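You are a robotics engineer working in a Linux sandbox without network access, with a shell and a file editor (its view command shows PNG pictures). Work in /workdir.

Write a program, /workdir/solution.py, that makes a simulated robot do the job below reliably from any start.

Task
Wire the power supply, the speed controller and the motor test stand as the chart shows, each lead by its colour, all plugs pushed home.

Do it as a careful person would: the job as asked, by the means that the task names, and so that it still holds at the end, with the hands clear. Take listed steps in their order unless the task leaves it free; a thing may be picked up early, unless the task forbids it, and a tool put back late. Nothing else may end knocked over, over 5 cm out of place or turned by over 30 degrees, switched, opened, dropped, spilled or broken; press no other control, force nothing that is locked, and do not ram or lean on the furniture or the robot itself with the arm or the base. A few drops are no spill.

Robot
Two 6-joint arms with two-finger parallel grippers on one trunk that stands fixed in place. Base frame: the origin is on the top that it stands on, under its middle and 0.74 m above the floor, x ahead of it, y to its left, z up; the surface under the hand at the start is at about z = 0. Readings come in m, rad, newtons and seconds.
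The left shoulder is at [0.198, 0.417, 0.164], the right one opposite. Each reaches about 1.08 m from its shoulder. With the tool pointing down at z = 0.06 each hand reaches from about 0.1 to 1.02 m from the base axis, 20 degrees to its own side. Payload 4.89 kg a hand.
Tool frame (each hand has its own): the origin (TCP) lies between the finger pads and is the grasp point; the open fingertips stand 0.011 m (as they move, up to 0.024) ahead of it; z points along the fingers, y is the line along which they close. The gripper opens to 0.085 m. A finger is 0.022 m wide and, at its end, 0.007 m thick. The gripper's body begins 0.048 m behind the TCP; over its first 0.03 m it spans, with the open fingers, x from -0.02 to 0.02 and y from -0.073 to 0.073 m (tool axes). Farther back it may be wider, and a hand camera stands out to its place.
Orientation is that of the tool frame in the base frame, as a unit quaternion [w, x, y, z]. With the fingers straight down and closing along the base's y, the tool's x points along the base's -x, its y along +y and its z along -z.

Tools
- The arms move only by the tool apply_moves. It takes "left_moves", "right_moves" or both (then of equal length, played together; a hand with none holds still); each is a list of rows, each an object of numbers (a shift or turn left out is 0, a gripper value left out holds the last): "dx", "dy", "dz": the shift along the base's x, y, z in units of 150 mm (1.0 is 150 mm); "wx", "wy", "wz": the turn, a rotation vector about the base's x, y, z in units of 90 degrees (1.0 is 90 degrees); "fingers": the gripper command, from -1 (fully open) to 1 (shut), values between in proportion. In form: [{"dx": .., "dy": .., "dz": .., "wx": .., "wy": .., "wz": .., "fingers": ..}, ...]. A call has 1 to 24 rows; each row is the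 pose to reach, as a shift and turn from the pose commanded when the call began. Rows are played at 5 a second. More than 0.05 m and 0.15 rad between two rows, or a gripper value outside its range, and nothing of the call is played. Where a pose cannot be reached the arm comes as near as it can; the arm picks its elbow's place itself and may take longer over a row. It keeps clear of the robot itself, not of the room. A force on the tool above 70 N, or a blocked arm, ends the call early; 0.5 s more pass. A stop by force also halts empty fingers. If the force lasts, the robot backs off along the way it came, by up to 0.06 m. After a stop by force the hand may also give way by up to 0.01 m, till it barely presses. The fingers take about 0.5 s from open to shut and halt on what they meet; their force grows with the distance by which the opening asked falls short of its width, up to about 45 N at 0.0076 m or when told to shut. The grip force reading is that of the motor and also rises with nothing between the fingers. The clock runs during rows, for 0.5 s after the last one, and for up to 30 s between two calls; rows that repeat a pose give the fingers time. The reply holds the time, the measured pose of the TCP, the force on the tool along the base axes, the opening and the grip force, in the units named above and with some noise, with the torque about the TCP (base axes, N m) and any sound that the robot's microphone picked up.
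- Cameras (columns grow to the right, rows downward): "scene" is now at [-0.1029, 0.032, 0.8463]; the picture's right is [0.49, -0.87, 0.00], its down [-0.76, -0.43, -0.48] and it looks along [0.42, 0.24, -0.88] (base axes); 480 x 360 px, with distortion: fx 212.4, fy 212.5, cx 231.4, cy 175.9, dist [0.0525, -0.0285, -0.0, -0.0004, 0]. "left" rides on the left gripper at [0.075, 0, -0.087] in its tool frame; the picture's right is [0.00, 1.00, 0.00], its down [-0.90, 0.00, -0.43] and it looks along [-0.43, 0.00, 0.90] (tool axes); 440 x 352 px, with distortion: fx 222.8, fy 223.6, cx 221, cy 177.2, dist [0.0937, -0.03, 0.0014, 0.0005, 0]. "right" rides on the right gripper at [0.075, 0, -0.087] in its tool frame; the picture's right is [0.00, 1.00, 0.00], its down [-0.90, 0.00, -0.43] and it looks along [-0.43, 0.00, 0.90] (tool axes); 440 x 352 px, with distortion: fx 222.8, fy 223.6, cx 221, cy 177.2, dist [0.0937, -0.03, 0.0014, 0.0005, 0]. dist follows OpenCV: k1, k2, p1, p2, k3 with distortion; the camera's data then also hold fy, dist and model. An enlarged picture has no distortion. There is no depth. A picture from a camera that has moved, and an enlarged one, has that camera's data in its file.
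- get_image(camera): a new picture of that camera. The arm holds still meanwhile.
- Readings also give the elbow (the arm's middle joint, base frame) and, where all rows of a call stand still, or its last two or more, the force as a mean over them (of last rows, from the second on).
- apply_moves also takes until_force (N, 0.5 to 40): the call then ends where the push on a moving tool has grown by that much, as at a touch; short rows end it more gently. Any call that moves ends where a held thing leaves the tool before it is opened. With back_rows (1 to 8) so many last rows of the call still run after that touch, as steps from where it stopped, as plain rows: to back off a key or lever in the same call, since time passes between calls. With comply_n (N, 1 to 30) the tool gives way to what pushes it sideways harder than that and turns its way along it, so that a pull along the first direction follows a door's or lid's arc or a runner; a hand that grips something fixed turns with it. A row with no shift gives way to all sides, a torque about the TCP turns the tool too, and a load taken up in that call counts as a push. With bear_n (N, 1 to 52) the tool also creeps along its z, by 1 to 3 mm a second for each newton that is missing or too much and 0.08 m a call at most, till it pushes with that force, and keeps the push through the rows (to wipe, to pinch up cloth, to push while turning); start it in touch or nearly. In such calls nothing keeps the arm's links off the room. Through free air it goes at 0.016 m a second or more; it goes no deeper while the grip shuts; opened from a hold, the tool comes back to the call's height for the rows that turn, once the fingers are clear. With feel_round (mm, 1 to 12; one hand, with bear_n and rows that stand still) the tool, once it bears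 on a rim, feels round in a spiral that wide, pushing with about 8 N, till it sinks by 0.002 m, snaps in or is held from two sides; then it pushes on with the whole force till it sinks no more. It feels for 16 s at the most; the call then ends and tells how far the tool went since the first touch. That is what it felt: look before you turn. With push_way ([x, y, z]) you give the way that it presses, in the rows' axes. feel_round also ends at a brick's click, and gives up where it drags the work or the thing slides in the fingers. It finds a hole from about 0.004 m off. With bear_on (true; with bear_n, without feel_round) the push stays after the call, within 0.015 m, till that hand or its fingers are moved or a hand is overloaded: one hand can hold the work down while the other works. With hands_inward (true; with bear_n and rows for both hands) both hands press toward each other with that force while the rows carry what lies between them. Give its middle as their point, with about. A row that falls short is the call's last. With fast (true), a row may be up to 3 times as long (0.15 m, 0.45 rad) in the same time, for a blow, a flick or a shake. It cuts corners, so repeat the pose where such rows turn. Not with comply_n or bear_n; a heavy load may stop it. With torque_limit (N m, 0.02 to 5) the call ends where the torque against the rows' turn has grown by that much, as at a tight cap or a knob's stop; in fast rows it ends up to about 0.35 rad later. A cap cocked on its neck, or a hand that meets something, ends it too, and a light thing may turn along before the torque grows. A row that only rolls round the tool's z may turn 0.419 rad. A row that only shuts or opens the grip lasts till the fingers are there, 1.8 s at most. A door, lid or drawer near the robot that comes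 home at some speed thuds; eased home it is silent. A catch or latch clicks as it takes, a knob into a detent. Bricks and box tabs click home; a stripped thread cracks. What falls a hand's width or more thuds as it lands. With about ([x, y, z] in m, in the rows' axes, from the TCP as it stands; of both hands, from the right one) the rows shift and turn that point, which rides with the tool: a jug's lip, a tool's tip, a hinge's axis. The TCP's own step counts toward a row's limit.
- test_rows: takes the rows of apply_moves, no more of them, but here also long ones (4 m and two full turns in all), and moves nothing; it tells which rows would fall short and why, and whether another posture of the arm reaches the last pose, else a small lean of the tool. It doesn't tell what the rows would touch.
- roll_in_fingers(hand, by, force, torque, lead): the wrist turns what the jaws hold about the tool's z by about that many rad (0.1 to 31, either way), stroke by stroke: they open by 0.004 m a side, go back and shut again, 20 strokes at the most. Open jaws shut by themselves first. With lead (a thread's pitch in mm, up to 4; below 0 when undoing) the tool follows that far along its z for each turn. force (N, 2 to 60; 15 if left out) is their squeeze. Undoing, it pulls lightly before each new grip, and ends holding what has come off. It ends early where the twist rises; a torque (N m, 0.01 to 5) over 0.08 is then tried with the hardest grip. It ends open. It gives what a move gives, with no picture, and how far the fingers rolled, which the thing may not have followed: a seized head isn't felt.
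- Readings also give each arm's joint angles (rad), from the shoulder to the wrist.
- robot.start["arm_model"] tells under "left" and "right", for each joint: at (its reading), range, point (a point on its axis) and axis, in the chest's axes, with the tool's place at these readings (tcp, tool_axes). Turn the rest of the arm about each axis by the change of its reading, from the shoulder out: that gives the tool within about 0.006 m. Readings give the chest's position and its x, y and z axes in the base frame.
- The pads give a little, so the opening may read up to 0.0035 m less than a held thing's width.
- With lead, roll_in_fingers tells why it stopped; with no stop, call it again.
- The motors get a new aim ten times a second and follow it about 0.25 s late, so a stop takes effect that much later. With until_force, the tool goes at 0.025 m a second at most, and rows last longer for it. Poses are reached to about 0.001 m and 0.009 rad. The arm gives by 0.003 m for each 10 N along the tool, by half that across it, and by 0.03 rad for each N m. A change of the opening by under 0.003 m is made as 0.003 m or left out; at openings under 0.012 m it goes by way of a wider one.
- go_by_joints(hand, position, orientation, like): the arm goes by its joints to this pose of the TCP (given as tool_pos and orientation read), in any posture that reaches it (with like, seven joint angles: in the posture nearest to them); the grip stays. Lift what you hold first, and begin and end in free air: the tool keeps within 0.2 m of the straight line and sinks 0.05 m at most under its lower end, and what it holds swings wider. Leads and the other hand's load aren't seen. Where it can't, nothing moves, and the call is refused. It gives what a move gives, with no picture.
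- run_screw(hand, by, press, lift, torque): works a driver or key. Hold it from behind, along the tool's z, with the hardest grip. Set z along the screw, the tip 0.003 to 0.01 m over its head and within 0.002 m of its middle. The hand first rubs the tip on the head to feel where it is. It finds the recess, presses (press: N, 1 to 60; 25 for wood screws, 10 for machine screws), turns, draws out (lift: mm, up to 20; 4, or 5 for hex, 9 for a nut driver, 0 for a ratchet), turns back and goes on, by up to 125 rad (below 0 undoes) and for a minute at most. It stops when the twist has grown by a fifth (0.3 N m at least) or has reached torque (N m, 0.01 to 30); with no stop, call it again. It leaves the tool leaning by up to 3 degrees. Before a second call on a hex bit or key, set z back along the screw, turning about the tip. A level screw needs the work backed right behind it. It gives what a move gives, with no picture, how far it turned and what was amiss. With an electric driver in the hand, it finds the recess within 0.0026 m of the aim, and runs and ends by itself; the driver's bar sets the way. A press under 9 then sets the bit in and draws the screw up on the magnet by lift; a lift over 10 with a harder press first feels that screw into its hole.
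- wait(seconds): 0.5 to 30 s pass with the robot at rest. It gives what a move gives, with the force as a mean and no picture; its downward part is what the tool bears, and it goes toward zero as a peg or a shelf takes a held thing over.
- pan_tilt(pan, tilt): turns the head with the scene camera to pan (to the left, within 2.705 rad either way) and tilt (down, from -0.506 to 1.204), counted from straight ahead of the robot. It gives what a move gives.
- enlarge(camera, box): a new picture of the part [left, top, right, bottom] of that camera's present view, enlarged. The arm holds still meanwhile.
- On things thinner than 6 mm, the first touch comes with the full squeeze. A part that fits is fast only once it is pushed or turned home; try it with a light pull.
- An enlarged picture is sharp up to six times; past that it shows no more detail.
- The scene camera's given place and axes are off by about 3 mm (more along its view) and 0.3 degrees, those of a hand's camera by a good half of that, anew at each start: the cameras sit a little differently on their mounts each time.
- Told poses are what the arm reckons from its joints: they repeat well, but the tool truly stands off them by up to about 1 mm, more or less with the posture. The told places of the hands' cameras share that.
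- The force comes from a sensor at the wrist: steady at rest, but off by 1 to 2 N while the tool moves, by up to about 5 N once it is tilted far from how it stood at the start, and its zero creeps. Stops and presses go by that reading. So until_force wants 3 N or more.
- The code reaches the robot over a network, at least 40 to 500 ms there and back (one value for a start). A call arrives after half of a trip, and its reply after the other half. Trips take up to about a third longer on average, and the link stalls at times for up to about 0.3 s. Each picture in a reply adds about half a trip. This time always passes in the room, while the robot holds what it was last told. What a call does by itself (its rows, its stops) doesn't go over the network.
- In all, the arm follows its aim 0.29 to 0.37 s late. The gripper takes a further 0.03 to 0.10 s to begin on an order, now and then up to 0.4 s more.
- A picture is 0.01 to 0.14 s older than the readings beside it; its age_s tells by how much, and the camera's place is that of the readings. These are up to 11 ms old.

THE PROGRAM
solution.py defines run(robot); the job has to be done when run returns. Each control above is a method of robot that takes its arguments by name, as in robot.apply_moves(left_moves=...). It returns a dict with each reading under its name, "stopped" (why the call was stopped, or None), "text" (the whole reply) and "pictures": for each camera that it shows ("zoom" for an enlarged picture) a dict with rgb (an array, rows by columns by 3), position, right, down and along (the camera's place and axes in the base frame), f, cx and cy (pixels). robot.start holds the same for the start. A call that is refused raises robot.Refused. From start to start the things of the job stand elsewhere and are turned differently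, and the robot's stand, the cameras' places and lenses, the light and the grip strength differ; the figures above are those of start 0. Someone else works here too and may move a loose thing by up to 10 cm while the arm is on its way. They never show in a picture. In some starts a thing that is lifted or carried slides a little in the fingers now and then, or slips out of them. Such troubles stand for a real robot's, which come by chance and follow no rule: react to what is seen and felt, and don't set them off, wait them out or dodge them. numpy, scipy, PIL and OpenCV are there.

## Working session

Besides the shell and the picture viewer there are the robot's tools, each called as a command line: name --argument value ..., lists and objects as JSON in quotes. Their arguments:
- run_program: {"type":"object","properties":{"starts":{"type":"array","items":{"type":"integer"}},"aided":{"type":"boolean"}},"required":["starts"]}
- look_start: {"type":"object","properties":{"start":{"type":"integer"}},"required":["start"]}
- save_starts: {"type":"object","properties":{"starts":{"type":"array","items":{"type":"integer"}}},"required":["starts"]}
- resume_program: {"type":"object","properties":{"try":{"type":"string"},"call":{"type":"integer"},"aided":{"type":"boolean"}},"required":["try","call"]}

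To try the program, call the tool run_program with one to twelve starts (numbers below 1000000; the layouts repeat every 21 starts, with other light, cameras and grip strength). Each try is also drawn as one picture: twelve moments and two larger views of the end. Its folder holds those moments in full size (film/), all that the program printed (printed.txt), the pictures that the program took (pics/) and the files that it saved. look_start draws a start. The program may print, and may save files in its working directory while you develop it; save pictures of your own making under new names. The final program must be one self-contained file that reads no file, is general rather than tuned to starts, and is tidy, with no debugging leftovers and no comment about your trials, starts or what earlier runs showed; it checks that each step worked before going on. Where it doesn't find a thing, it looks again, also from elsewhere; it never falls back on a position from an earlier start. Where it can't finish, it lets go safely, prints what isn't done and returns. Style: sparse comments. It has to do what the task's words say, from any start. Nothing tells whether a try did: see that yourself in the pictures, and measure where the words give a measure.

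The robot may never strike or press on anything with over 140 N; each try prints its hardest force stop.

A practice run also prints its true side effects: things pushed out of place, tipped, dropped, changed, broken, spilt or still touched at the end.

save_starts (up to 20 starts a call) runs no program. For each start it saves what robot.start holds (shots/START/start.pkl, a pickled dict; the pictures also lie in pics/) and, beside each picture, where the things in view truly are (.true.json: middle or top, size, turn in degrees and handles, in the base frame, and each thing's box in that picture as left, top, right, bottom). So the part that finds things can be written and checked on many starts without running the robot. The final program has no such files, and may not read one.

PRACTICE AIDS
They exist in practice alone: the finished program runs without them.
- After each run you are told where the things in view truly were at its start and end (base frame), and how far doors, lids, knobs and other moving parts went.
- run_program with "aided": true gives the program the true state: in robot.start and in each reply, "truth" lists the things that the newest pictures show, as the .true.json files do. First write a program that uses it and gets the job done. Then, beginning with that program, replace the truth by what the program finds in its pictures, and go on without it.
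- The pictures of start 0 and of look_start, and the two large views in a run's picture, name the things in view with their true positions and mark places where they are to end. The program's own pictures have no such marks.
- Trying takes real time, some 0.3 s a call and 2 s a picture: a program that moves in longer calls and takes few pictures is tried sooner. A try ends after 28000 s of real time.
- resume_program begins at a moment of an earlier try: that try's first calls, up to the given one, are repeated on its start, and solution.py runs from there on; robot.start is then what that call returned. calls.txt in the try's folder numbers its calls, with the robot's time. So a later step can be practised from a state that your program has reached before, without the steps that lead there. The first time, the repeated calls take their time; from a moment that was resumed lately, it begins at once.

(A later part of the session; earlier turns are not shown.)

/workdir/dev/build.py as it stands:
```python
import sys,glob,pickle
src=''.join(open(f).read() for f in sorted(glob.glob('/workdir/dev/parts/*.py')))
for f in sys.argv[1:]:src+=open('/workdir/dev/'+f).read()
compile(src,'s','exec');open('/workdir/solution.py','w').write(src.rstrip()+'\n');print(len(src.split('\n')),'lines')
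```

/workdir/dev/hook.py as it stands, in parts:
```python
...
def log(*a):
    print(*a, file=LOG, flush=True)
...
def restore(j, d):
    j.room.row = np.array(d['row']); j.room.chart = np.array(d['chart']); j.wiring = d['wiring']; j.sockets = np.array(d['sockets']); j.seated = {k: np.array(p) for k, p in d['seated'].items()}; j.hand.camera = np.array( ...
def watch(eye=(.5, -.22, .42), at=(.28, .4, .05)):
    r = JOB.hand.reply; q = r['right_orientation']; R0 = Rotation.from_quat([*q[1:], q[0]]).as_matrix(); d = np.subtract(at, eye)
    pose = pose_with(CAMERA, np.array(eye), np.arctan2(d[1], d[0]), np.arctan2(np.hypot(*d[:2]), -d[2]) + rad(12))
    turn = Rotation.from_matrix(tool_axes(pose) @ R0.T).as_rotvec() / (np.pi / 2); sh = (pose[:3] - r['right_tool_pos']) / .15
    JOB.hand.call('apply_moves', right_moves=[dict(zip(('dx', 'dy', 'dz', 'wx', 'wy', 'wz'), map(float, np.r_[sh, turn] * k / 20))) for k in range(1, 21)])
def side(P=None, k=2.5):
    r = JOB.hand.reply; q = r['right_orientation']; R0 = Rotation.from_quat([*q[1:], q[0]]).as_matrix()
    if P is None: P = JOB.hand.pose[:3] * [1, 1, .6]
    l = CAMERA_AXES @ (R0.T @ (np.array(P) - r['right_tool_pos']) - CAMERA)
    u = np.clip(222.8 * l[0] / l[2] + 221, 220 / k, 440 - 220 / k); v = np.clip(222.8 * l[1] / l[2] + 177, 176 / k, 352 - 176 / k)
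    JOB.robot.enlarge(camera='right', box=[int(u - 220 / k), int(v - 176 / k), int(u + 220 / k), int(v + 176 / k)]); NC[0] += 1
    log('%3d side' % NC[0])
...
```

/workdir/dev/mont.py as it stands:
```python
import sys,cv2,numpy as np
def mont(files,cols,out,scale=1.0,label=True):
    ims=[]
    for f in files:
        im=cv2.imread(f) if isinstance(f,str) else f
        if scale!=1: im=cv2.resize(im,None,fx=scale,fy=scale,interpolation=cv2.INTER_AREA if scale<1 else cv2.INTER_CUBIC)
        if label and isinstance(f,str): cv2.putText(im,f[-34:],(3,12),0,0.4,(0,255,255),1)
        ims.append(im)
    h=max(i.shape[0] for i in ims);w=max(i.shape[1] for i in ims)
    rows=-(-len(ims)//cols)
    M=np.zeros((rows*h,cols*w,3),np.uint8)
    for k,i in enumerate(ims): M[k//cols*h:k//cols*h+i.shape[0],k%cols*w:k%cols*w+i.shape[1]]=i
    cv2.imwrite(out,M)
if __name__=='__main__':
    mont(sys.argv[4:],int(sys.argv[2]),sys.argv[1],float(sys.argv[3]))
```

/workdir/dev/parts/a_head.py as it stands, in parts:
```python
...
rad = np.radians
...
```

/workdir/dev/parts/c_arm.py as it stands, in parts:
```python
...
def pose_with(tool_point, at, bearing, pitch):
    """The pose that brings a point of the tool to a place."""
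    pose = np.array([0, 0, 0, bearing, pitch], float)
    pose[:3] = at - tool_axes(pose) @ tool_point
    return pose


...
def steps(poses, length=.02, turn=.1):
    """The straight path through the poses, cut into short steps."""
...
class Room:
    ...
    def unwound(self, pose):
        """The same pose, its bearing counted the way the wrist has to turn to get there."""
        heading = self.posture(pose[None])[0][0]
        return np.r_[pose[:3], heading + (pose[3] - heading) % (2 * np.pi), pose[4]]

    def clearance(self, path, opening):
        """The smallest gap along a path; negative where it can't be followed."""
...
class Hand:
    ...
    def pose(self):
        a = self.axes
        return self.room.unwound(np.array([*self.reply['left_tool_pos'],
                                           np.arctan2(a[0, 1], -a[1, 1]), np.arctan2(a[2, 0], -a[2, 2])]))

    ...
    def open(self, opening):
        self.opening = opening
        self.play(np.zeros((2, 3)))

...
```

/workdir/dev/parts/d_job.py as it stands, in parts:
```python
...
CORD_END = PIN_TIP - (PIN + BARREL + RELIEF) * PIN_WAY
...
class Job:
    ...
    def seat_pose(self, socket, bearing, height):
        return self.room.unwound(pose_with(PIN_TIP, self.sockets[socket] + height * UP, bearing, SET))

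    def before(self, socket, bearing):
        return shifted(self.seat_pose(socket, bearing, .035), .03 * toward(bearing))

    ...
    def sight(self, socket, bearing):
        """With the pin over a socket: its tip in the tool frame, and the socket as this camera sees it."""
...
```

run_program --starts '[0,7,10,12]' --aided true

```text
start 0: the program ran to its end; ended at 85 s after 42 calls; force stops 0; side effects: none; picture: runs/015_start0/film.png
truly, at the start (base frame, m): red test lead middle [0.369, 0.22, 0.005]; red banana plug middle [0.25, 0.292, 0.009], turned 25.0 degrees; red banana plug middle [0.386, 0.062, 0.006], turned -14.0 degrees; black test lead middle [0.33, 0.615, 0.003]; black banana plug middle [0.334, 0.789, 0.006], turned 0.0 degrees; yellow test lead middle [0.299, 0.137, 0.003]; yellow banana plug middle [0.299, 0.311, 0.006], turned 1.0 degrees; yellow banana plug middle [0.299, -0.037, 0.006], turned 179.0 degrees; blue test lead middle [0.375, 0.374, 0.003]; blue banana plug middle [0.375, 0.548, 0.006], turned -1.0 degrees; blue banana plug middle [0.405, 0.208, 0.006], turned -153.0 degrees; white test lead middle [0.401, 0.516, 0.003]; white banana plug middle [0.387, 0.689, 0.006], turned 7.0 degrees; white banana plug middle [0.415, 0.342, 0.006], turned 153.0 degrees; retract box middle [0.255, 1.005, 0.016], turned -90.0 degrees; receiver box middle [0.205, 1.12, 0.012], turned -90.0 degrees
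truly, at the end (base frame, m): red test lead middle [0.215, 0.644, 0.051]; red banana plug middle [0.225, 0.73, 0.07], turned 9.0 degrees; black test lead middle [0.33, 0.615, 0.003]; black banana plug middle [0.334, 0.789, 0.006], turned 1.0 degrees; yellow test lead middle [0.305, 0.138, 0.003]; yellow banana plug middle [0.319, 0.311, 0.006], turned -4.0 degrees; yellow banana plug middle [0.298, -0.036, 0.006], turned 178.0 degrees; blue test lead middle [0.309, 0.347, 0.018]; blue banana plug middle [0.371, 0.294, 0.006], turned -78.0 degrees; blue banana plug middle [0.396, 0.333, 0.006], turned -133.0 degrees; white test lead middle [0.401, 0.516, 0.003]; white banana plug middle [0.415, 0.342, 0.006], turned -178.0 degrees; wiring chart middle [0.567, 0.489, 0.133], turned -91.0 degrees; retract box middle [0.255, 1.005, 0.016], turned -90.0 degrees
no room to take the red plug

start 7: the program ran to its end; ended at 72 s after 39 calls; force stops 0; side effects: none; picture: runs/015_start7/film.png
truly, at the start (base frame, m): red test lead middle [0.373, -0.017, 0.003]; red banana plug middle [0.37, 0.157, 0.006], turned 2.0 degrees; red banana plug middle [0.376, -0.191, 0.006], turned 4.0 degrees; black test lead middle [0.308, 0.459, 0.003]; black banana plug middle [0.321, 0.627, 0.006], turned 9.0 degrees; black banana plug middle [0.303, 0.292, 0.006], turned -174.0 degrees; yellow test lead middle [0.321, -0.067, 0.003]; yellow banana plug middle [0.305, 0.107, 0.006], turned 6.0 degrees; yellow banana plug middle [0.338, -0.24, 0.006], turned -179.0 degrees; blue test lead middle [0.404, 0.203, 0.003]; blue banana plug middle [0.392, 0.376, 0.006], turned 6.0 degrees; blue banana plug middle [0.417, 0.029, 0.006], turned 6.0 degrees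; white test lead middle [0.313, 0.389, 0.004]; white banana plug middle [0.329, 0.216, 0.006], turned -174.0 degrees; wiring chart middle [0.551, 0.311, 0.133], turned -85.0 degrees
truly, at the end (base frame, m): red banana plug middle [0.287, 0.313, 0.006], turned -167.0 degrees; black test lead middle [0.308, 0.459, 0.003]; black banana plug middle [0.322, 0.627, 0.006], turned -179.0 degrees; black banana plug middle [0.303, 0.291, 0.006], turned 11.0 degrees; yellow test lead middle [0.321, -0.067, 0.003]; yellow banana plug middle [0.305, 0.107, 0.006], turned 6.0 degrees; yellow banana plug middle [0.338, -0.24, 0.006], turned -179.0 degrees; blue test lead middle [0.405, 0.203, 0.003]; blue banana plug middle [0.392, 0.377, 0.006], turned 6.0 degrees; blue banana plug middle [0.417, 0.029, 0.006], turned 5.0 degrees; white test lead middle [0.313, 0.389, 0.004]; white banana plug middle [0.329, 0.216, 0.006], turned -174.0 degrees; wiring chart middle [0.551, 0.311, 0.133], turned -85.0 degrees
no room to take the red plug

start 10: the program ran to its end; ended at 84 s after 43 calls; force stops 0; side effects: red lead b is still touched; picture: runs/015_start10/film.png
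truly, at the start (base frame, m): red test lead middle [0.449, 0.034, 0.003]; red banana plug middle [0.429, 0.206, 0.006], turned 8.0 degrees; red banana plug middle [0.469, -0.139, 0.006], turned 10.0 degrees; black test lead middle [0.4, 0.467, 0.003]; black banana plug middle [0.467, 0.624, 0.006], turned -13.0 degrees; black banana plug middle [0.326, 0.313, 0.006], turned 8.0 degrees; yellow test lead middle [0.32, 0.056, 0.003]; yellow banana plug middle [0.316, 0.23, 0.006], turned 2.0 degrees; yellow banana plug middle [0.323, -0.118, 0.006], turned 177.0 degrees; blue test lead middle [0.434, 0.276, 0.003]; blue banana plug middle [0.444, 0.45, 0.006], turned -1.0 degrees; blue banana plug middle [0.424, 0.103, 0.006], turned 4.0 degrees; white test lead middle [0.34, 0.487, 0.005]; white banana plug middle [0.348, 0.658, 0.006], turned 170.0 degrees; white banana plug middle [0.363, 0.314, 0.006], turned 9.0 degrees; wiring chart middle [0.595, 0.314, 0.133], turned -82.0 degrees
truly, at the end (base frame, m): red test lead middle [0.247, 0.554, 0.068]; red banana plug middle [0.303, 0.44, 0.008], turned -65.0 degrees; red banana plug middle [0.225, 0.58, 0.073], turned 0.0 degrees; black test lead middle [0.4, 0.467, 0.003]; black banana plug middle [0.467, 0.624, 0.006], turned -13.0 degrees; black banana plug middle [0.326, 0.313, 0.006], turned 8.0 degrees; yellow test lead middle [0.32, 0.056, 0.003]; yellow banana plug middle [0.316, 0.23, 0.006], turned 2.0 degrees; yellow banana plug middle [0.323, -0.118, 0.006], turned 177.0 degrees; blue test lead middle [0.434, 0.276, 0.003]; blue banana plug middle [0.444, 0.45, 0.006], turned 0.0 degrees; blue banana plug middle [0.424, 0.103, 0.006], turned 172.0 degrees; white test lead middle [0.34, 0.487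, 0.005]; white banana plug middle [0.363, 0.314, 0.006], turned 9.0 degrees; retract box middle [0.255, 0.855, 0.016], turned -90.0 degrees; wiring chart middle [0.595, 0.314, 0.133], turned -82.0 degrees
the red plug does not snap into supply +

start 12: the program ran to its end; ended at 102 s after 44 calls; force stops 0; side effects: none; picture: runs/015_start12/film.png
truly, at the start (base frame, m): red test lead middle [0.491, -0.002, 0.003]; red banana plug middle [0.464, 0.17, 0.006], turned 10.0 degrees; red banana plug middle [0.518, -0.174, 0.006], turned 12.0 degrees; black test lead middle [0.307, 0.366, 0.003]; black banana plug middle [0.318, 0.193, 0.006], turned 6.0 degrees; yellow test lead middle [0.366, -0.123, 0.003]; yellow banana plug middle [0.326, 0.046, 0.006], turned 14.0 degrees; yellow banana plug middle [0.405, -0.293, 0.006], turned -171.0 degrees; blue test lead middle [0.401, 0.231, 0.003]; blue banana plug middle [0.4, 0.405, 0.006], turned 2.0 degrees; blue banana plug middle [0.402, 0.057, 0.006], turned 2.0 degrees; white test lead middle [0.377, 0.367, 0.003]; white banana plug middle [0.361, 0.194, 0.006], turned -3.0 degrees; wiring chart middle [0.598, 0.161, 0.133], turned -87.0 degrees
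truly, at the end (base frame, m): red test lead middle [0.23, 0.142, 0.067]; red banana plug middle [0.321, 0.025, 0.008], turned 78.0 degrees; red banana plug middle [0.225, 0.24, 0.047], turned 12.0 degrees; black test lead middle [0.307, 0.366, 0.003]; black banana plug middle [0.297, 0.54, 0.006], turned 5.0 degrees; black banana plug middle [0.318, 0.193, 0.006], turned 6.0 degrees; yellow test lead middle [0.366, -0.123, 0.003]; yellow banana plug middle [0.327, 0.047, 0.006], turned -167.0 degrees; yellow banana plug middle [0.405, -0.293, 0.006], turned 13.0 degrees; blue test lead middle [0.401, 0.231, 0.003]; blue banana plug middle [0.4, 0.405, 0.006], turned 2.0 degrees; blue banana plug middle [0.402, 0.057, 0.006], turned 2.0 degrees; white test lead middle [0.377, 0.367, 0.003]; white banana plug middle [0.394, 0.541, 0.006], turned -4.0 degrees; white banana plug middle [0.361, 0.194, 0.006], turned -3.0 degrees; wiring chart middle [0.598, 0.161, 0.133], turned -87.0 degrees
no room to take the red plug
```

```bash
cd /workdir; for k in 0 7 10 12; do echo == $k; grep -v STATE runs/015_start$k/log.txt | sed -n '/CHOSE/,$p;/mount/p' | cut -c1-200; done; for k in 0 7 10 12; do ls runs/015_start$k/pics/*zoom.png | tail -2; done
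```

```text
== 0
mount [-0.9222  0.7444  2.2333]
CHOSE red (0.0, array([0.3857, 0.0511]), 0)
 23 take<wire_next mv19 13s t42.7 p[0.4    0.1087 0.1353] 256/45 j6 1.27 F[-0.6  1.3  3.2] T[ 0.28 -0.05  0.12] w0.0851 g0  
 24 look_close<take enlarge 2s 
      close [0.3849 0.0525 0.006 ] 255.0 1.79 off [-0.0008  0.0015] [0.06, 0.26, 0.26]
 25 close_on<take mv3 4s t44.6 p[0.393  0.0806 0.0591] 256/45 j6 1.36 F[-1.   1.6  3.1] T[ 0.23 -0.15  0.18] w0.0244 g0  
 26 close_on<take mv5 4s t46.5 p[0.3917 0.0811 0.0253] 255/45 j6 1.35 F[-0.7  1.1  3.3] T[ 0.33 -0.1   0.16] w0.0244 g0  
 27 close_on<take mv5 8s t49.1 p[0.3917 0.0811 0.0253] 255/45 j6 1.35 F[-0.6  1.5  3.4] T[ 0.27 -0.07  0.14] w0.0120 g41  
LANDING 0.43 supply + [0.3459 0.5216 0.006 ] -89.94539452711675
 28 first_end<wire_next mv17 30s t53.6 p[0.3885 0.1237 0.3598] 269/39 j6 1.58 F[-0.5 -0.1  2.2] T[ 0.31 -0.05  0.06] w0.0120 g41  
 29 first_end<wire_next mv17 25s t57.9 p[0.3659 0.4016 0.36  ] 360/-0 j6 2.75 F[-0.1 -0.4  0.1] T[ 0.04 -0.05  0.01] w0.0115 g41  
 30 first_end<wire_next mv16 28s t61.9 p[0.366  0.6307 0.2483] 360/0 j6 2.17 F[ 0.  -0.5  0. ] T[ 0.09 -0.02  0.02] w0.0115 g41  
 31 first_end<wire_next mv15 18s t65.8 p[0.2451 0.7297 0.1194] 360/-45 j6 2.31 F[-0.1  2.4  3.4] T[-0.1  -0.41  0.34] w0.0115 g41  
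 32 sight<enter enlarge 2s 
      held [ 0.6 -0.5  0.  -0.4] 0.88 ring [-0.   0.9  0.7] 0.71
 33 enter<seat mv4 7s t68.1 p[0.2444 0.7293 0.1089] 360/-45 j6 2.30 F[-0.1  2.9  3.4] T[-0.16 -0.39  0.39] w0.0115 g42  
 34 enter<seat mv5 11s t70.0 p[0.2442 0.7299 0.1041] 360/-45 j6 2.30 F[-0.3  4.5  5.2] T[-0.07 -0.38  0.32] w0.0115 g42  
      tip [-0.4  0.1 -2.6] depth 0.0
 35 enter<seat mv5 8s t71.8 p[0.2444 0.7297 0.1011] 360/-45 j6 2.31 F[-1.9  5.3  7.2] T[-0.06 -0.21  0.34] w0.0115 g41  
      tip [-0.5  0.2 -5.5] depth 0.0
 36 push<seat mv6 9s t73.9 p[0.2443 0.7299 0.0923] 360/-45 j6 2.31 F[-0.3  3.1 12.9] T[-0.18 -0.21  0.4 ] w0.0115 g41  
 37 push<seat mv6 6s t75.9 p[0.2447 0.7298 0.0896] 360/-46 j6 2.32 F[-3.5  3.4 26.4] T[-0.2   0.04  0.42] w0.0115 g42  heard: snap
      tip [ -0.6   0.3 -16.8] True
 38 seat<first_end mv2 5s t77.8 p[0.2448 0.7298 0.0896] 360/-46 j6 2.32 F[-0.6  3.3  3.7] T[-0.21 -0.47  0.42] w0.0237 g0  
 39 seat<first_end mv5 3s t79.6 p[0.2943 0.7288 0.1327] 360/-45 j6 2.40 F[-0.5  3.   3. ] T[-0.16 -0.37  0.36] w0.0237 g0  
 40 take<second_end mv19 7s t84.3 p[0.3463 0.5819 0.135 ] 270/45 j6 0.29 F[-0.9  1.2  2.6] T[ 0.23 -0.05  0.14] w0.0851 g0  
 41 look_close<take enlarge 1s 
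      close [0.3124 0.5205 0.006 ] 309.0 1.8 off [-0.0335 -0.0011] []
SETBACK no room to take the red plug
 42 scene
== 7
mount [-0.4444 -2.1581  0.999 ]
CHOSE red (0.0, array([0.3707, 0.1653]), 0)
 21 take<wire_next mv15 8s t32.8 p[0.3706 0.1056 0.1343] 90/45 j6 -0.64 F[-3.3  0.2 -1.6] T[ 0.1  -0.36 -0.35] w0.0853 g0  
 22 look_close<take enlarge 1s 
      close [0.3693 0.1662 0.006 ] 91.0 1.8 off [-0.0013  0.0009] [0.0, 0.2, 0.2]
 23 close_on<take mv3 3s t34.3 p[0.37   0.1371 0.0603] 91/45 j6 -0.67 F[-3.  -0.4 -0.9] T[ 0.1  -0.35 -0.31] w0.0235 g0  
 24 close_on<take mv5 4s t35.9 p[0.3697 0.137  0.0256] 91/45 j6 -0.66 F[-3.  -0.1 -0.2] T[ 0.2  -0.33 -0.32] w0.0240 g0  
 25 close_on<take mv5 6s t37.6 p[0.3695 0.1368 0.0258] 91/45 j6 -0.66 F[-3.5  0.3  2.3] T[ 0.19 -0.33 -0.31] w0.0120 g32  
LANDING 0.12 supply + [0.3551 0.327  0.006 ] -90.05456978976675
 26 first_end<wire_next mv19 25s t42.3 p[0.37   0.1445 0.3597] 121/40 j6 -0.37 F[-2.  -0.1 -2.3] T[ 0.15 -0.16 -0.2 ] w0.0120 g32  
 27 first_end<wire_next mv18 22s t46.6 p[0.3717 0.1725 0.3598] 232/19 j6 1.02 F[1.6 0.3 0.5] T[ 0.    0.19 -0.05] w0.0120 g32  
 28 first_end<wire_next mv18 19s t50.9 p[0.3733 0.1994 0.3596] 337/-1 j6 3.00 F[ 0.4 -0.6 -0.7] T[0.09 0.03 0.01] w0.0120 g32  
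 29 first_end<wire_next mv16 20s t54.8 p[0.3734 0.428  0.2477] 337/0 j6 2.27 F[-0.1 -0.5 -0.3] T[ 0.08 -0.05  0.  ] w0.0120 g32  
 30 first_end<wire_next mv15 20s t58.4 p[0.2444 0.5293 0.1197] 360/-45 j6 2.63 F[ 0.3  0.7 -2. ] T[-0.09  0.19  0.06] w0.0120 g32  
 31 sight<enter enlarge 1s 
      held [ 0.  -0.1  1.   0.4] 0.87 ring [0.  1.2 0.7] 0.71
 32 enter<seat mv4 10s t60.4 p[0.2435 0.5296 0.1092] 360/-45 j6 2.63 F[ 0.7  0.2 -2. ] T[-0.05  0.22  0.02] w0.0120 g32  
 33 enter<seat mv5 8s t62.0 p[0.2438 0.5301 0.1005] 360/-45 j6 2.63 F[0.4 2.1 0.7] T[-0.12  0.29  0.1 ] w0.0120 g32  
      tip [-0.4  0.4 -5.5] depth 0.0
 34 push<seat mv6 10s t63.9 p[0.2442 0.5302 0.09  ] 360/-45 j6 2.63 F[-0.9  0.5  6.5] T[-0.21  0.39  0.16] w0.0120 g32  heard: snap
      tip [ -0.2   0.4 -16. ] True
 35 seat<first_end mv2 5s t65.6 p[0.2442 0.5303 0.09  ] 360/-45 j6 2.63 F[ 0.6  1.2 -1.4] T[-0.15  0.16  0.11] w0.0235 g0  
 36 seat<first_end mv5 3s t67.3 p[0.2941 0.5295 0.1382] 360/-45 j6 2.70 F[ 0.7  0.8 -2. ] T[-0.11  0.26  0.05] w0.0235 g0  
 37 take<second_end mv19 9s t71.8 p[0.3551 0.3871 0.1345] 270/45 j6 0.55 F[3.  0.2 0.5] T[ 0.06  0.29 -0.28] w0.0853 g0  
 38 look_close<take enlarge 1s 
      close [0.2895 0.3024 0.006 ] 283.0 1.6 off [-0.0656 -0.0246] []
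SETBACK no room to take the red plug
 39 scene
== 10
mount [-0.1556 -0.8778  1.8   ]
CHOSE red (0.0, array([ 0.4692, -0.1498]), 0)
 21 take<wire_next mv21 13s t36.5 p[ 0.4619 -0.0913  0.1353] 277/45 j6 2.32 F[ 1.  -0.3  0. ] T[-0.01  0.09 -0.07] w0.0852 g0  
 22 look_close<take enlarge 2s 
      close [ 0.4703 -0.1512  0.006 ] 276.0 1.8 off [ 0.0011 -0.0015] [0.04, 0.24, 0.24]
 23 close_on<take mv3 3s t38.3 p[ 0.4673 -0.1225  0.0594] 276/45 j6 2.37 F[ 1.2 -1.   0. ] T[ 0.06  0.11 -0.08] w0.0244 g0  
 24 close_on<take mv5 4s t40.1 p[ 0.4675 -0.1219  0.0252] 276/45 j6 2.37 F[ 1.1 -1.1  0.2] T[ 0.11  0.09 -0.07] w0.0244 g0  
 25 close_on<take mv5 5s t42.1 p[ 0.4675 -0.1219  0.0251] 276/45 j6 2.35 F[ 1.4 -1.2  0.1] T[ 0.08  0.12 -0.1 ] w0.0120 g36  
LANDING 0.24 supply + [0.3942 0.4103 0.006 ] -90.04496678864466
 26 first_end<wire_next mv17 23s t46.6 p[ 0.4231 -0.0928  0.3605] 280/42 j6 2.44 F[ 1.2 -0.9 -0.8] T[ 0.02  0.11 -0.08] w0.0120 g36  
 27 first_end<wire_next mv17 21s t50.8 p[0.4123 0.2822 0.3594] 337/0 j6 2.75 F[-0.4 -0.5 -0.6] T[ 0.06 -0.07  0.  ] w0.0120 g36  
 28 first_end<wire_next mv17 18s t55.1 p[0.4132 0.533  0.2453] 337/0 j6 2.06 F[-0.3 -0.7 -0.1] T[ 0.09 -0.06  0.  ] w0.0120 g36  
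 29 first_end<wire_next mv16 17s t59.1 p[0.2428 0.5795 0.1195] 360/-45 j6 2.54 F[ 0.2  0.6 -1.4] T[-0.06  0.12  0.08] w0.0120 g36  
 30 sight<enter enlarge 2s 
      held [-0.9  0.   0.   0. ] 0.87 ring [-0.   0.3 -0.4] 0.7
 31 enter<seat mv5 7s t61.5 p[0.2433 0.5806 0.1065] 360/-45 j6 2.53 F[-0.6  1.1 -0.9] T[-0.13 -0.02  0.12] w0.0120 g36  
 32 enter<seat mv5 8s t63.3 p[0.2438 0.5802 0.1   ] 360/-45 j6 2.54 F[ 0.1 -0.3 -2.1] T[-0.09 -0.03  0.08] w0.0120 g36  
      tip [ 0.6  0.  -4. ] depth 0.0
 33 push<seat mv6 10s t65.3 p[0.2444 0.5806 0.0909] 360/-46 j6 2.55 F[ 1.5 -3.1 15.9] T[-0.2   0.32  0.14] w0.0120 g35  
 34 push<seat mv6 8s t67.4 p[0.2446 0.581  0.09  ] 360/-46 j6 2.56 F[-0.7 -2.4 22.9] T[-0.16  0.52  0.14] w0.0120 g36  
 35 push<seat mv6 9s t69.4 p[0.2446 0.5808 0.0879] 360/-46 j6 2.56 F[-1.4 -2.4 26.5] T[-0.2   0.54  0.16] w0.0120 g36  
 36 push<seat mv6 14s t71.4 p[0.2447 0.5808 0.0876] 360/-46 j6 2.56 F[-2.3 -3.3 31.9] T[-0.21  0.62  0.14] w0.0120 g35  
 37 push<seat mv6 14s t73.4 p[0.2448 0.5808 0.0874] 360/-47 j6 2.56 F[-2.8 -3.4 36. ] T[-0.27  0.69  0.18] w0.0120 g36  
      tip [  0.5   0.6 -16.1] False
 38 seat<first_end mv2 10s t75.7 p[0.2447 0.5808 0.0877] 360/-46 j6 2.56 F[-0.7  0.4 -1.2] T[-0.05  0.03  0.06] w0.0184 g0  
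 39 seat<first_end mv5 5s t77.5 p[0.2425 0.5802 0.1   ] 360/-44 j6 2.52 F[-0.2  0.3 -1.8] T[-0.04  0.12  0.03] w0.0184 g0  
 40 seat<first_end mv5 6s t79.5 p[0.2425 0.5802 0.1   ] 360/-44 j6 2.52 F[-0.6  0.2 -1.7] T[-0.04  0.08  0.02] w0.0120 g32  
 41 push<seat mv6 6s t81.5 p[0.2433 0.5806 0.0974] 360/-45 j6 2.53 F[-1.2 -1.3 20.8] T[-0.15  0.4   0.14] w0.0120 g32  
 42 push<seat mv6 9s t83.5 p[0.2434 0.5807 0.0933] 360/-45 j6 2.53 F[-0.7 -2.1 20.3] T[-0.2   0.43  0.14] w0.0120 g32  
SETBACK the red plug does not snap into supply +
 43 scene
== 12
mount [-1.3759 -0.57    0.5478]
CHOSE red (0.14, array([ 0.5178, -0.1848]), 0)
 23 take<wire_next mv21 12s t41.9 p[ 0.509  -0.1261  0.1343] 279/45 j6 2.40 F[ 0.2  0.7 -1.2] T[-0.24  0.01 -0.03] w0.0851 g0  
 24 look_close<take enlarge 2s 
      close [ 0.5194 -0.1859  0.006 ] 278.0 1.8 off [ 0.0016 -0.0011] [0.28, 0.37, 0.59]
 25 close_on<take mv3 4s t44.0 p[ 0.5146 -0.157   0.0602] 279/45 j6 2.43 F[ 0.5  1.  -0.6] T[-0.2   0.06 -0.05] w0.0243 g0  
 26 close_on<take mv5 4s t46.0 p[ 0.5154 -0.1572  0.0253] 279/45 j6 2.42 F[-0.1  0.4  1.1] T[-0.24 -0.04  0.02] w0.0243 g0  
 27 close_on<take mv5 19s t53.2 p[ 0.5154 -0.1568  0.0255] 279/45 j6 2.43 F[-0.3  0.7  1.8] T[-0.3   0.03 -0.02] w0.0120 g28  
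LANDING 0.4 controller + [0.3642 0.0764 0.006 ] -90.09773413576916
 28 first_end<wire_next mv20 25s t58.4 p[ 0.4191 -0.1433  0.36  ] 248/40 j6 1.81 F[ 0.2  1.1 -0.9] T[-0.22  0.05 -0.01] w0.0120 g28  
 29 first_end<wire_next mv20 22s t63.3 p[ 0.4012 -0.0891  0.3593] 122/19 j6 -0.21 F[-0.6 -0.5  1.1] T[ 0.03 -0.13 -0.04] w0.0120 g28  
 30 first_end<wire_next mv19 21s t68.2 p[ 0.3837 -0.0408  0.3596] 10/-0 j6 -2.25 F[-0.1 -0.6 -0.8] T[ 0.09 -0.02  0.01] w0.0120 g29  
 31 first_end<wire_next mv16 24s t72.3 p[0.384  0.1892 0.2484] 10/0 j6 -2.69 F[-0.6 -0.1 -0.6] T[ 0.03 -0.11  0.01] w0.0120 g29  
 32 first_end<wire_next mv15 18s t76.3 p[0.244  0.2431 0.0935] 10/-45 j6 -3.00 F[-0.2  1.9  0.1] T[-0.21 -0.06  0.19] w0.0120 g28  
 33 sight<enter enlarge 2s 
      held [-1.2 -0.7 -1.  -0.8] 0.88 ring [ 0.  -0.3  0.5] 0.71
 34 enter<seat mv4 10s t78.8 p[0.2438 0.2421 0.0839] 10/-45 j6 -2.99 F[0.1 2.3 0.9] T[-0.23 -0.09  0.23] w0.0120 g29  
 35 enter<seat mv5 8s t80.9 p[0.2442 0.2423 0.0769] 9/-45 j6 -2.99 F[0.5 3.3 1.5] T[-0.17 -0.1   0.19] w0.0120 g29  
      tip [ 0.   0.3 -2.7] depth 0.0
 36 enter<seat mv5 6s t82.8 p[0.2439 0.2423 0.075 ] 10/-45 j6 -2.99 F[0.4 4.8 5.6] T[-0.11  0.04  0.13] w0.0120 g29  
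      tip [-0.4  0.4 -4.6] depth 0.0
 37 push<seat mv6 11s t85.0 p[0.2446 0.2423 0.0685] 9/-46 j6 -2.99 F[-0.4  5.7 16.3] T[-0.2   0.31  0.15] w0.0120 g29  
 38 push<seat mv6 9s t87.1 p[0.2446 0.2425 0.0642] 9/-46 j6 -2.99 F[-1.3  5.7 16.6] T[-0.12  0.23  0.12] w0.0120 g30  heard: snap
      tip [ -0.1   0.6 -15.2] True
 39 seat<first_end mv2 7s t89.1 p[0.2447 0.2425 0.0641] 9/-46 j6 -2.99 F[0.  2.  1.2] T[-0.21 -0.13  0.19] w0.0237 g0  
 40 seat<first_end mv5 4s t91.0 p[0.2929 0.25   0.1103] 10/-45 j6 -3.01 F[-0.2  1.5  0.9] T[-0.17 -0.12  0.13] w0.0237 g0  
 41 take<second_end mv20 10s t96.0 p[0.3285 0.1928 0.1231] 140/-0 j6 -0.39 F[0.1 0.1 0.3] T[-0.01  0.02 -0.01] w0.0848 g0  
 42 take<second_end mv20 11s t101.0 p[0.3648 0.1357 0.1344] 270/45 j6 1.47 F[ 0.3  1.4 -2. ] T[-0.4   0.04 -0.02] w0.0848 g0  
 43 look_close<take enlarge 1s 
      close [0.3258 0.0133 0.006 ] 302.0 1.59 off [-0.0384 -0.0631] []
SETBACK no room to take the red plug
 44 scene
runs/015_start0/pics/053_zoom.png
runs/015_start0/pics/054_zoom.png
runs/015_start7/pics/048_zoom.png
runs/015_start7/pics/049_zoom.png
runs/015_start10/pics/039_zoom.png
runs/015_start10/pics/056_zoom.png
runs/015_start12/pics/056_zoom.png
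runs/015_start12/pics/058_zoom.png
```

```bash
cd /workdir && python3 dev/mont.py /tmp/m.png 3 1.1 runs/015_start0/pics/053_zoom.png runs/015_start7/pics/048_zoom.png runs/015_start12/pics/056_zoom.png runs/015_start0/pics/054_zoom.png runs/015_start7/pics/049_zoom.png runs/015_start12/pics/058_zoom.png runs/015_start10/pics/039_zoom.png runs/015_start10/pics/056_zoom.png
```

```text
(no output)
```

View /tmp/m.png

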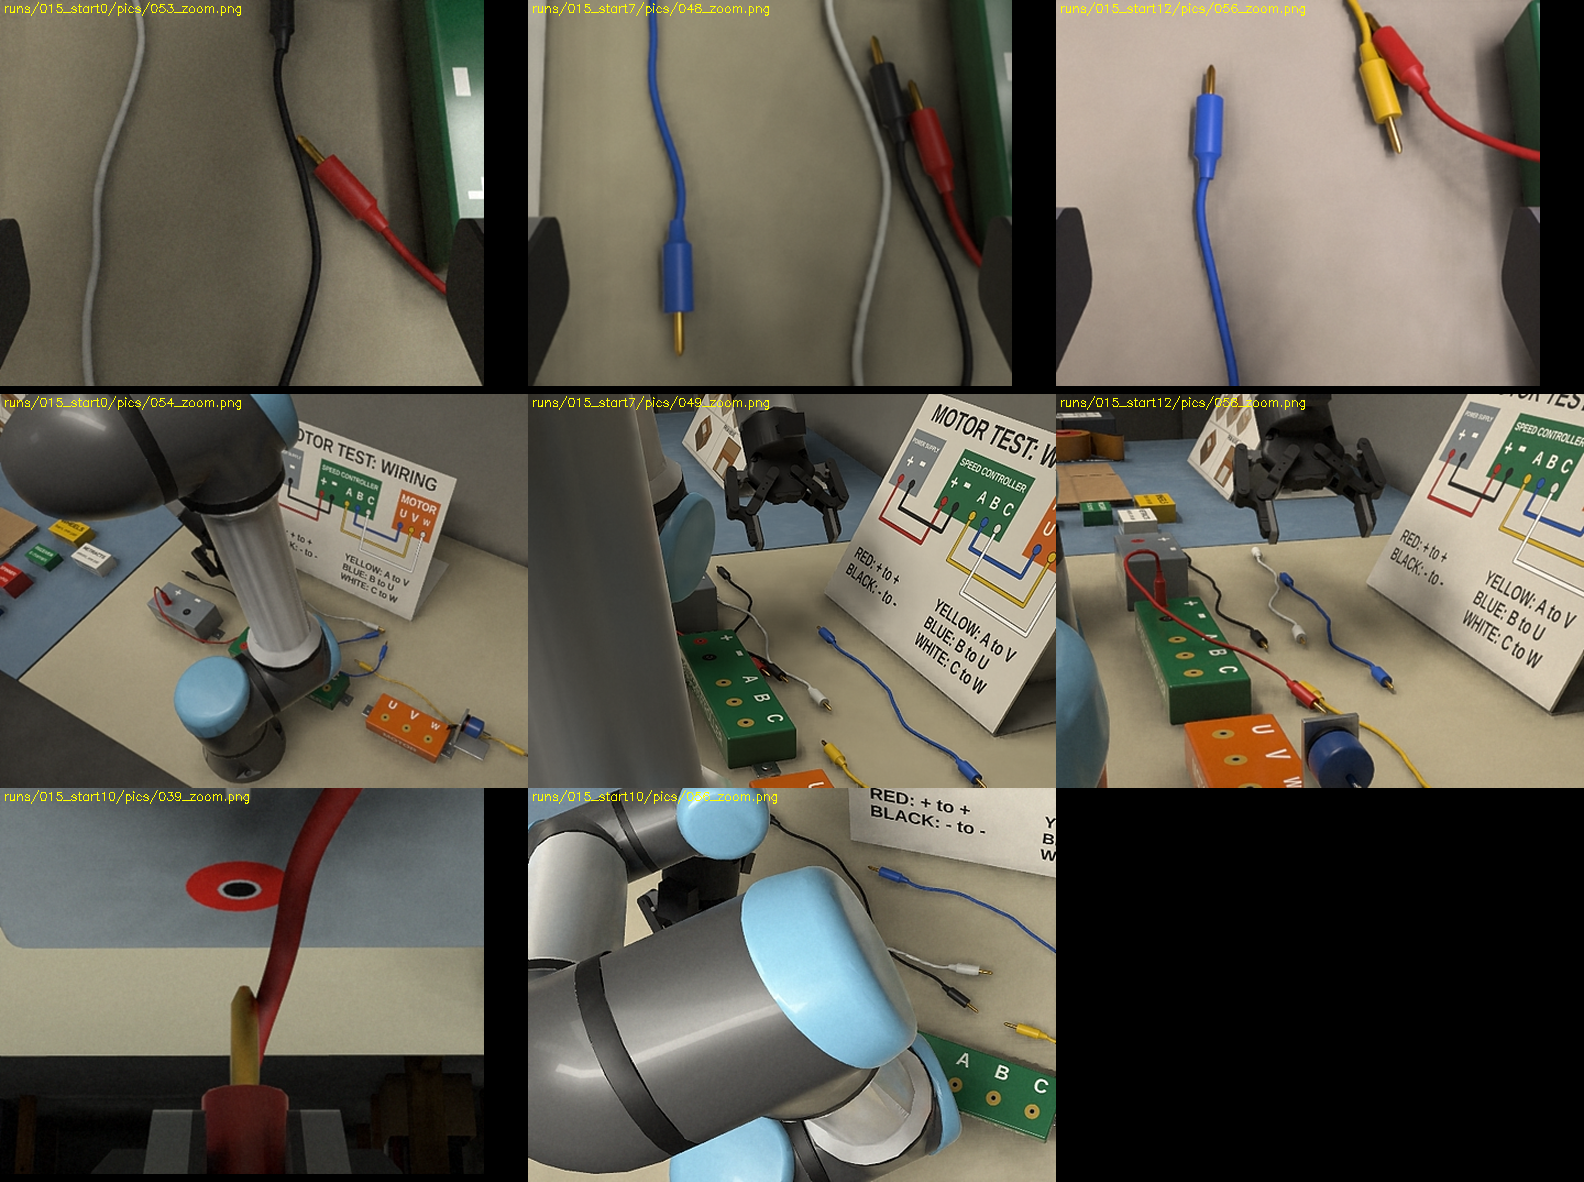

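```bash
cd /workdir/dev && cat > mkx.py <<'EOF'
import sys,re
# usage: mkx.py run n xfile  -> builds with STATE = n-th state of that run
L=[l for l in open('/workdir/runs/%s/log.txt'%sys.argv[1]) if l.startswith('STATE')][int(sys.argv[2])]
open('/workdir/dev/_state.py','w').write('STATE = '+L[L.index('{'):]+'\n');print(L[:12])
import subprocess;subprocess.run(['python3','build.py','hook.py','_state.py',*sys.argv[3:]])
EOF
cat > x6.py <<'EOF'
def run(robot):
    j=Job(robot);h=j.hand;restore(j,STATE);h.opening=0
    watch((.42,-.1,.3),(.3,.5,.1))
    S=j.sockets[0]
    def P(lane,y,z,b,p):return j.room.unwound(pose_with(CORD_END,np.array([S[0]+lane,S[1]+y,z]),rad(b),rad(p)))
    def go(*ps):
        log('clear',j.room.clearance(steps([h.pose,*ps]),.012));h.go(list(ps),step=.025,rest=1);side(h.pose[:3]*[1,1,0]+[0,0,max(h.pose[2]-.1,.07)],2.6)
    side(h.pose[:3]*[1,1,.6],2.6)
    go(P(.17,-.29,.36,345,-45))
    go(P(.17,-.27,.27,345,-45))
    go(P(.17,-.04,.24,350,-45))
    go(P(.12,.02,.2,360,-45))
    go(j.before(0,0),j.seat_pose(0,0,.014))
    j.sight(0,0)
EOF
python3 mkx.py 015_start10 0 x6.py
```

```text
1165 lines
STATE 14 {'r
```

resume_program --try "015_start10" --call 27 --aided true

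```text
start 10: the program ran to its end; ended at 69 s after 13 calls; force stops 0; side effects: red lead b is still touched; picture: runs/016_start10/film.png
truly, at the start (base frame, m): red test lead middle [0.449, 0.034, 0.003]; red banana plug middle [0.429, 0.206, 0.006], turned 8.0 degrees; red banana plug middle [0.469, -0.139, 0.006], turned 10.0 degrees; black test lead middle [0.4, 0.467, 0.003]; black banana plug middle [0.467, 0.624, 0.006], turned -13.0 degrees; black banana plug middle [0.326, 0.313, 0.006], turned 8.0 degrees; yellow test lead middle [0.32, 0.056, 0.003]; yellow banana plug middle [0.316, 0.23, 0.006], turned 2.0 degrees; yellow banana plug middle [0.323, -0.118, 0.006], turned 177.0 degrees; blue test lead middle [0.434, 0.276, 0.003]; blue banana plug middle [0.444, 0.45, 0.006], turned -1.0 degrees; blue banana plug middle [0.424, 0.103, 0.006], turned 4.0 degrees; white test lead middle [0.34, 0.487, 0.005]; white banana plug middle [0.348, 0.658, 0.006], turned 170.0 degrees; white banana plug middle [0.363, 0.314, 0.006], turned 9.0 degrees; wiring chart middle [0.595, 0.314, 0.133], turned -82.0 degrees
truly, at the end (base frame, m): red test lead middle [0.259, 0.528, 0.075]; red banana plug middle [0.346, 0.419, 0.01], turned 7.0 degrees; red banana plug middle [0.224, 0.58, 0.101], turned 0.0 degrees; black test lead middle [0.4, 0.467, 0.003]; black banana plug middle [0.467, 0.624, 0.006], turned -13.0 degrees; black banana plug middle [0.326, 0.313, 0.006], turned 96.0 degrees; yellow test lead middle [0.32, 0.056, 0.003]; yellow banana plug middle [0.316, 0.23, 0.006], turned 2.0 degrees; yellow banana plug middle [0.323, -0.118, 0.006], turned 177.0 degrees; blue test lead middle [0.434, 0.276, 0.003];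 blue banana plug middle [0.444, 0.45, 0.006], turned 0.0 degrees; blue banana plug middle [0.424, 0.103, 0.006], turned 172.0 degrees; white test lead middle [0.343, 0.487, 0.005]; white banana plug middle [0.347, 0.658, 0.006], turned 172.0 degrees; white banana plug middle [0.363, 0.314, 0.006], turned 8.0 degrees; retract box middle [0.255, 0.855, 0.016], turned -90.0 degrees
```

```bash
cd /workdir && cut -c1-180 runs/016_start10/log.txt; python3 dev/mont.py /tmp/m.png 4 .95 $(ls runs/016_start10/pics/*zoom.png | tail -7)
```

```text
  1 run mv0 19s t55.6 p[0.4124 0.2823 0.3592] 337/0 j6 2.75 F[-0.7 -0.5 -0.3] T[ 0.06 -0.12  0.  ] w0.0120 g36  
  2 side
clear 0.07618977975218137
  3 run mv8 9s t58.3 p[0.413  0.285  0.3541] 345/-45 j6 3.02 F[-0.6  0.6 -1.3] T[-0.04  0.02  0.05] w0.0120 g36  
  4 side
clear 0.0727383512612477
  5 run mv5 7s t60.4 p[0.4122 0.3053 0.2633] 345/-45 j6 2.98 F[-0.4  0.2 -0.9] T[0.01 0.01 0.02] w0.0120 g36  
  6 side
clear 0.025502290643585807
  7 run mv11 12s t63.7 p[0.4126 0.5369 0.2332] 350/-45 j6 2.70 F[-0.7 -0.1 -1.5] T[ 0.03  0.01 -0.01] w0.0120 g36  
  8 side
clear 0.0272651966100054
  9 run mv5 6s t65.8 p[0.3635 0.5995 0.1929] 360/-45 j6 2.66 F[ 0.   0.8 -1.1] T[-0.1   0.07  0.1 ] w0.0120 g35  
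 10 side
clear 0.03494365081389596
 11 run mv8 10s t68.4 p[0.2427 0.5805 0.1194] 360/-45 j6 2.53 F[ 0.1  0.4 -1.5] T[-0.05  0.11  0.06] w0.0120 g36  
 12 side
 13 sight<run enlarge 2s 
      held [-0.7 -0.1  0.   0. ] 0.88 ring [ 0.   0.  -0.7] 0.71
```

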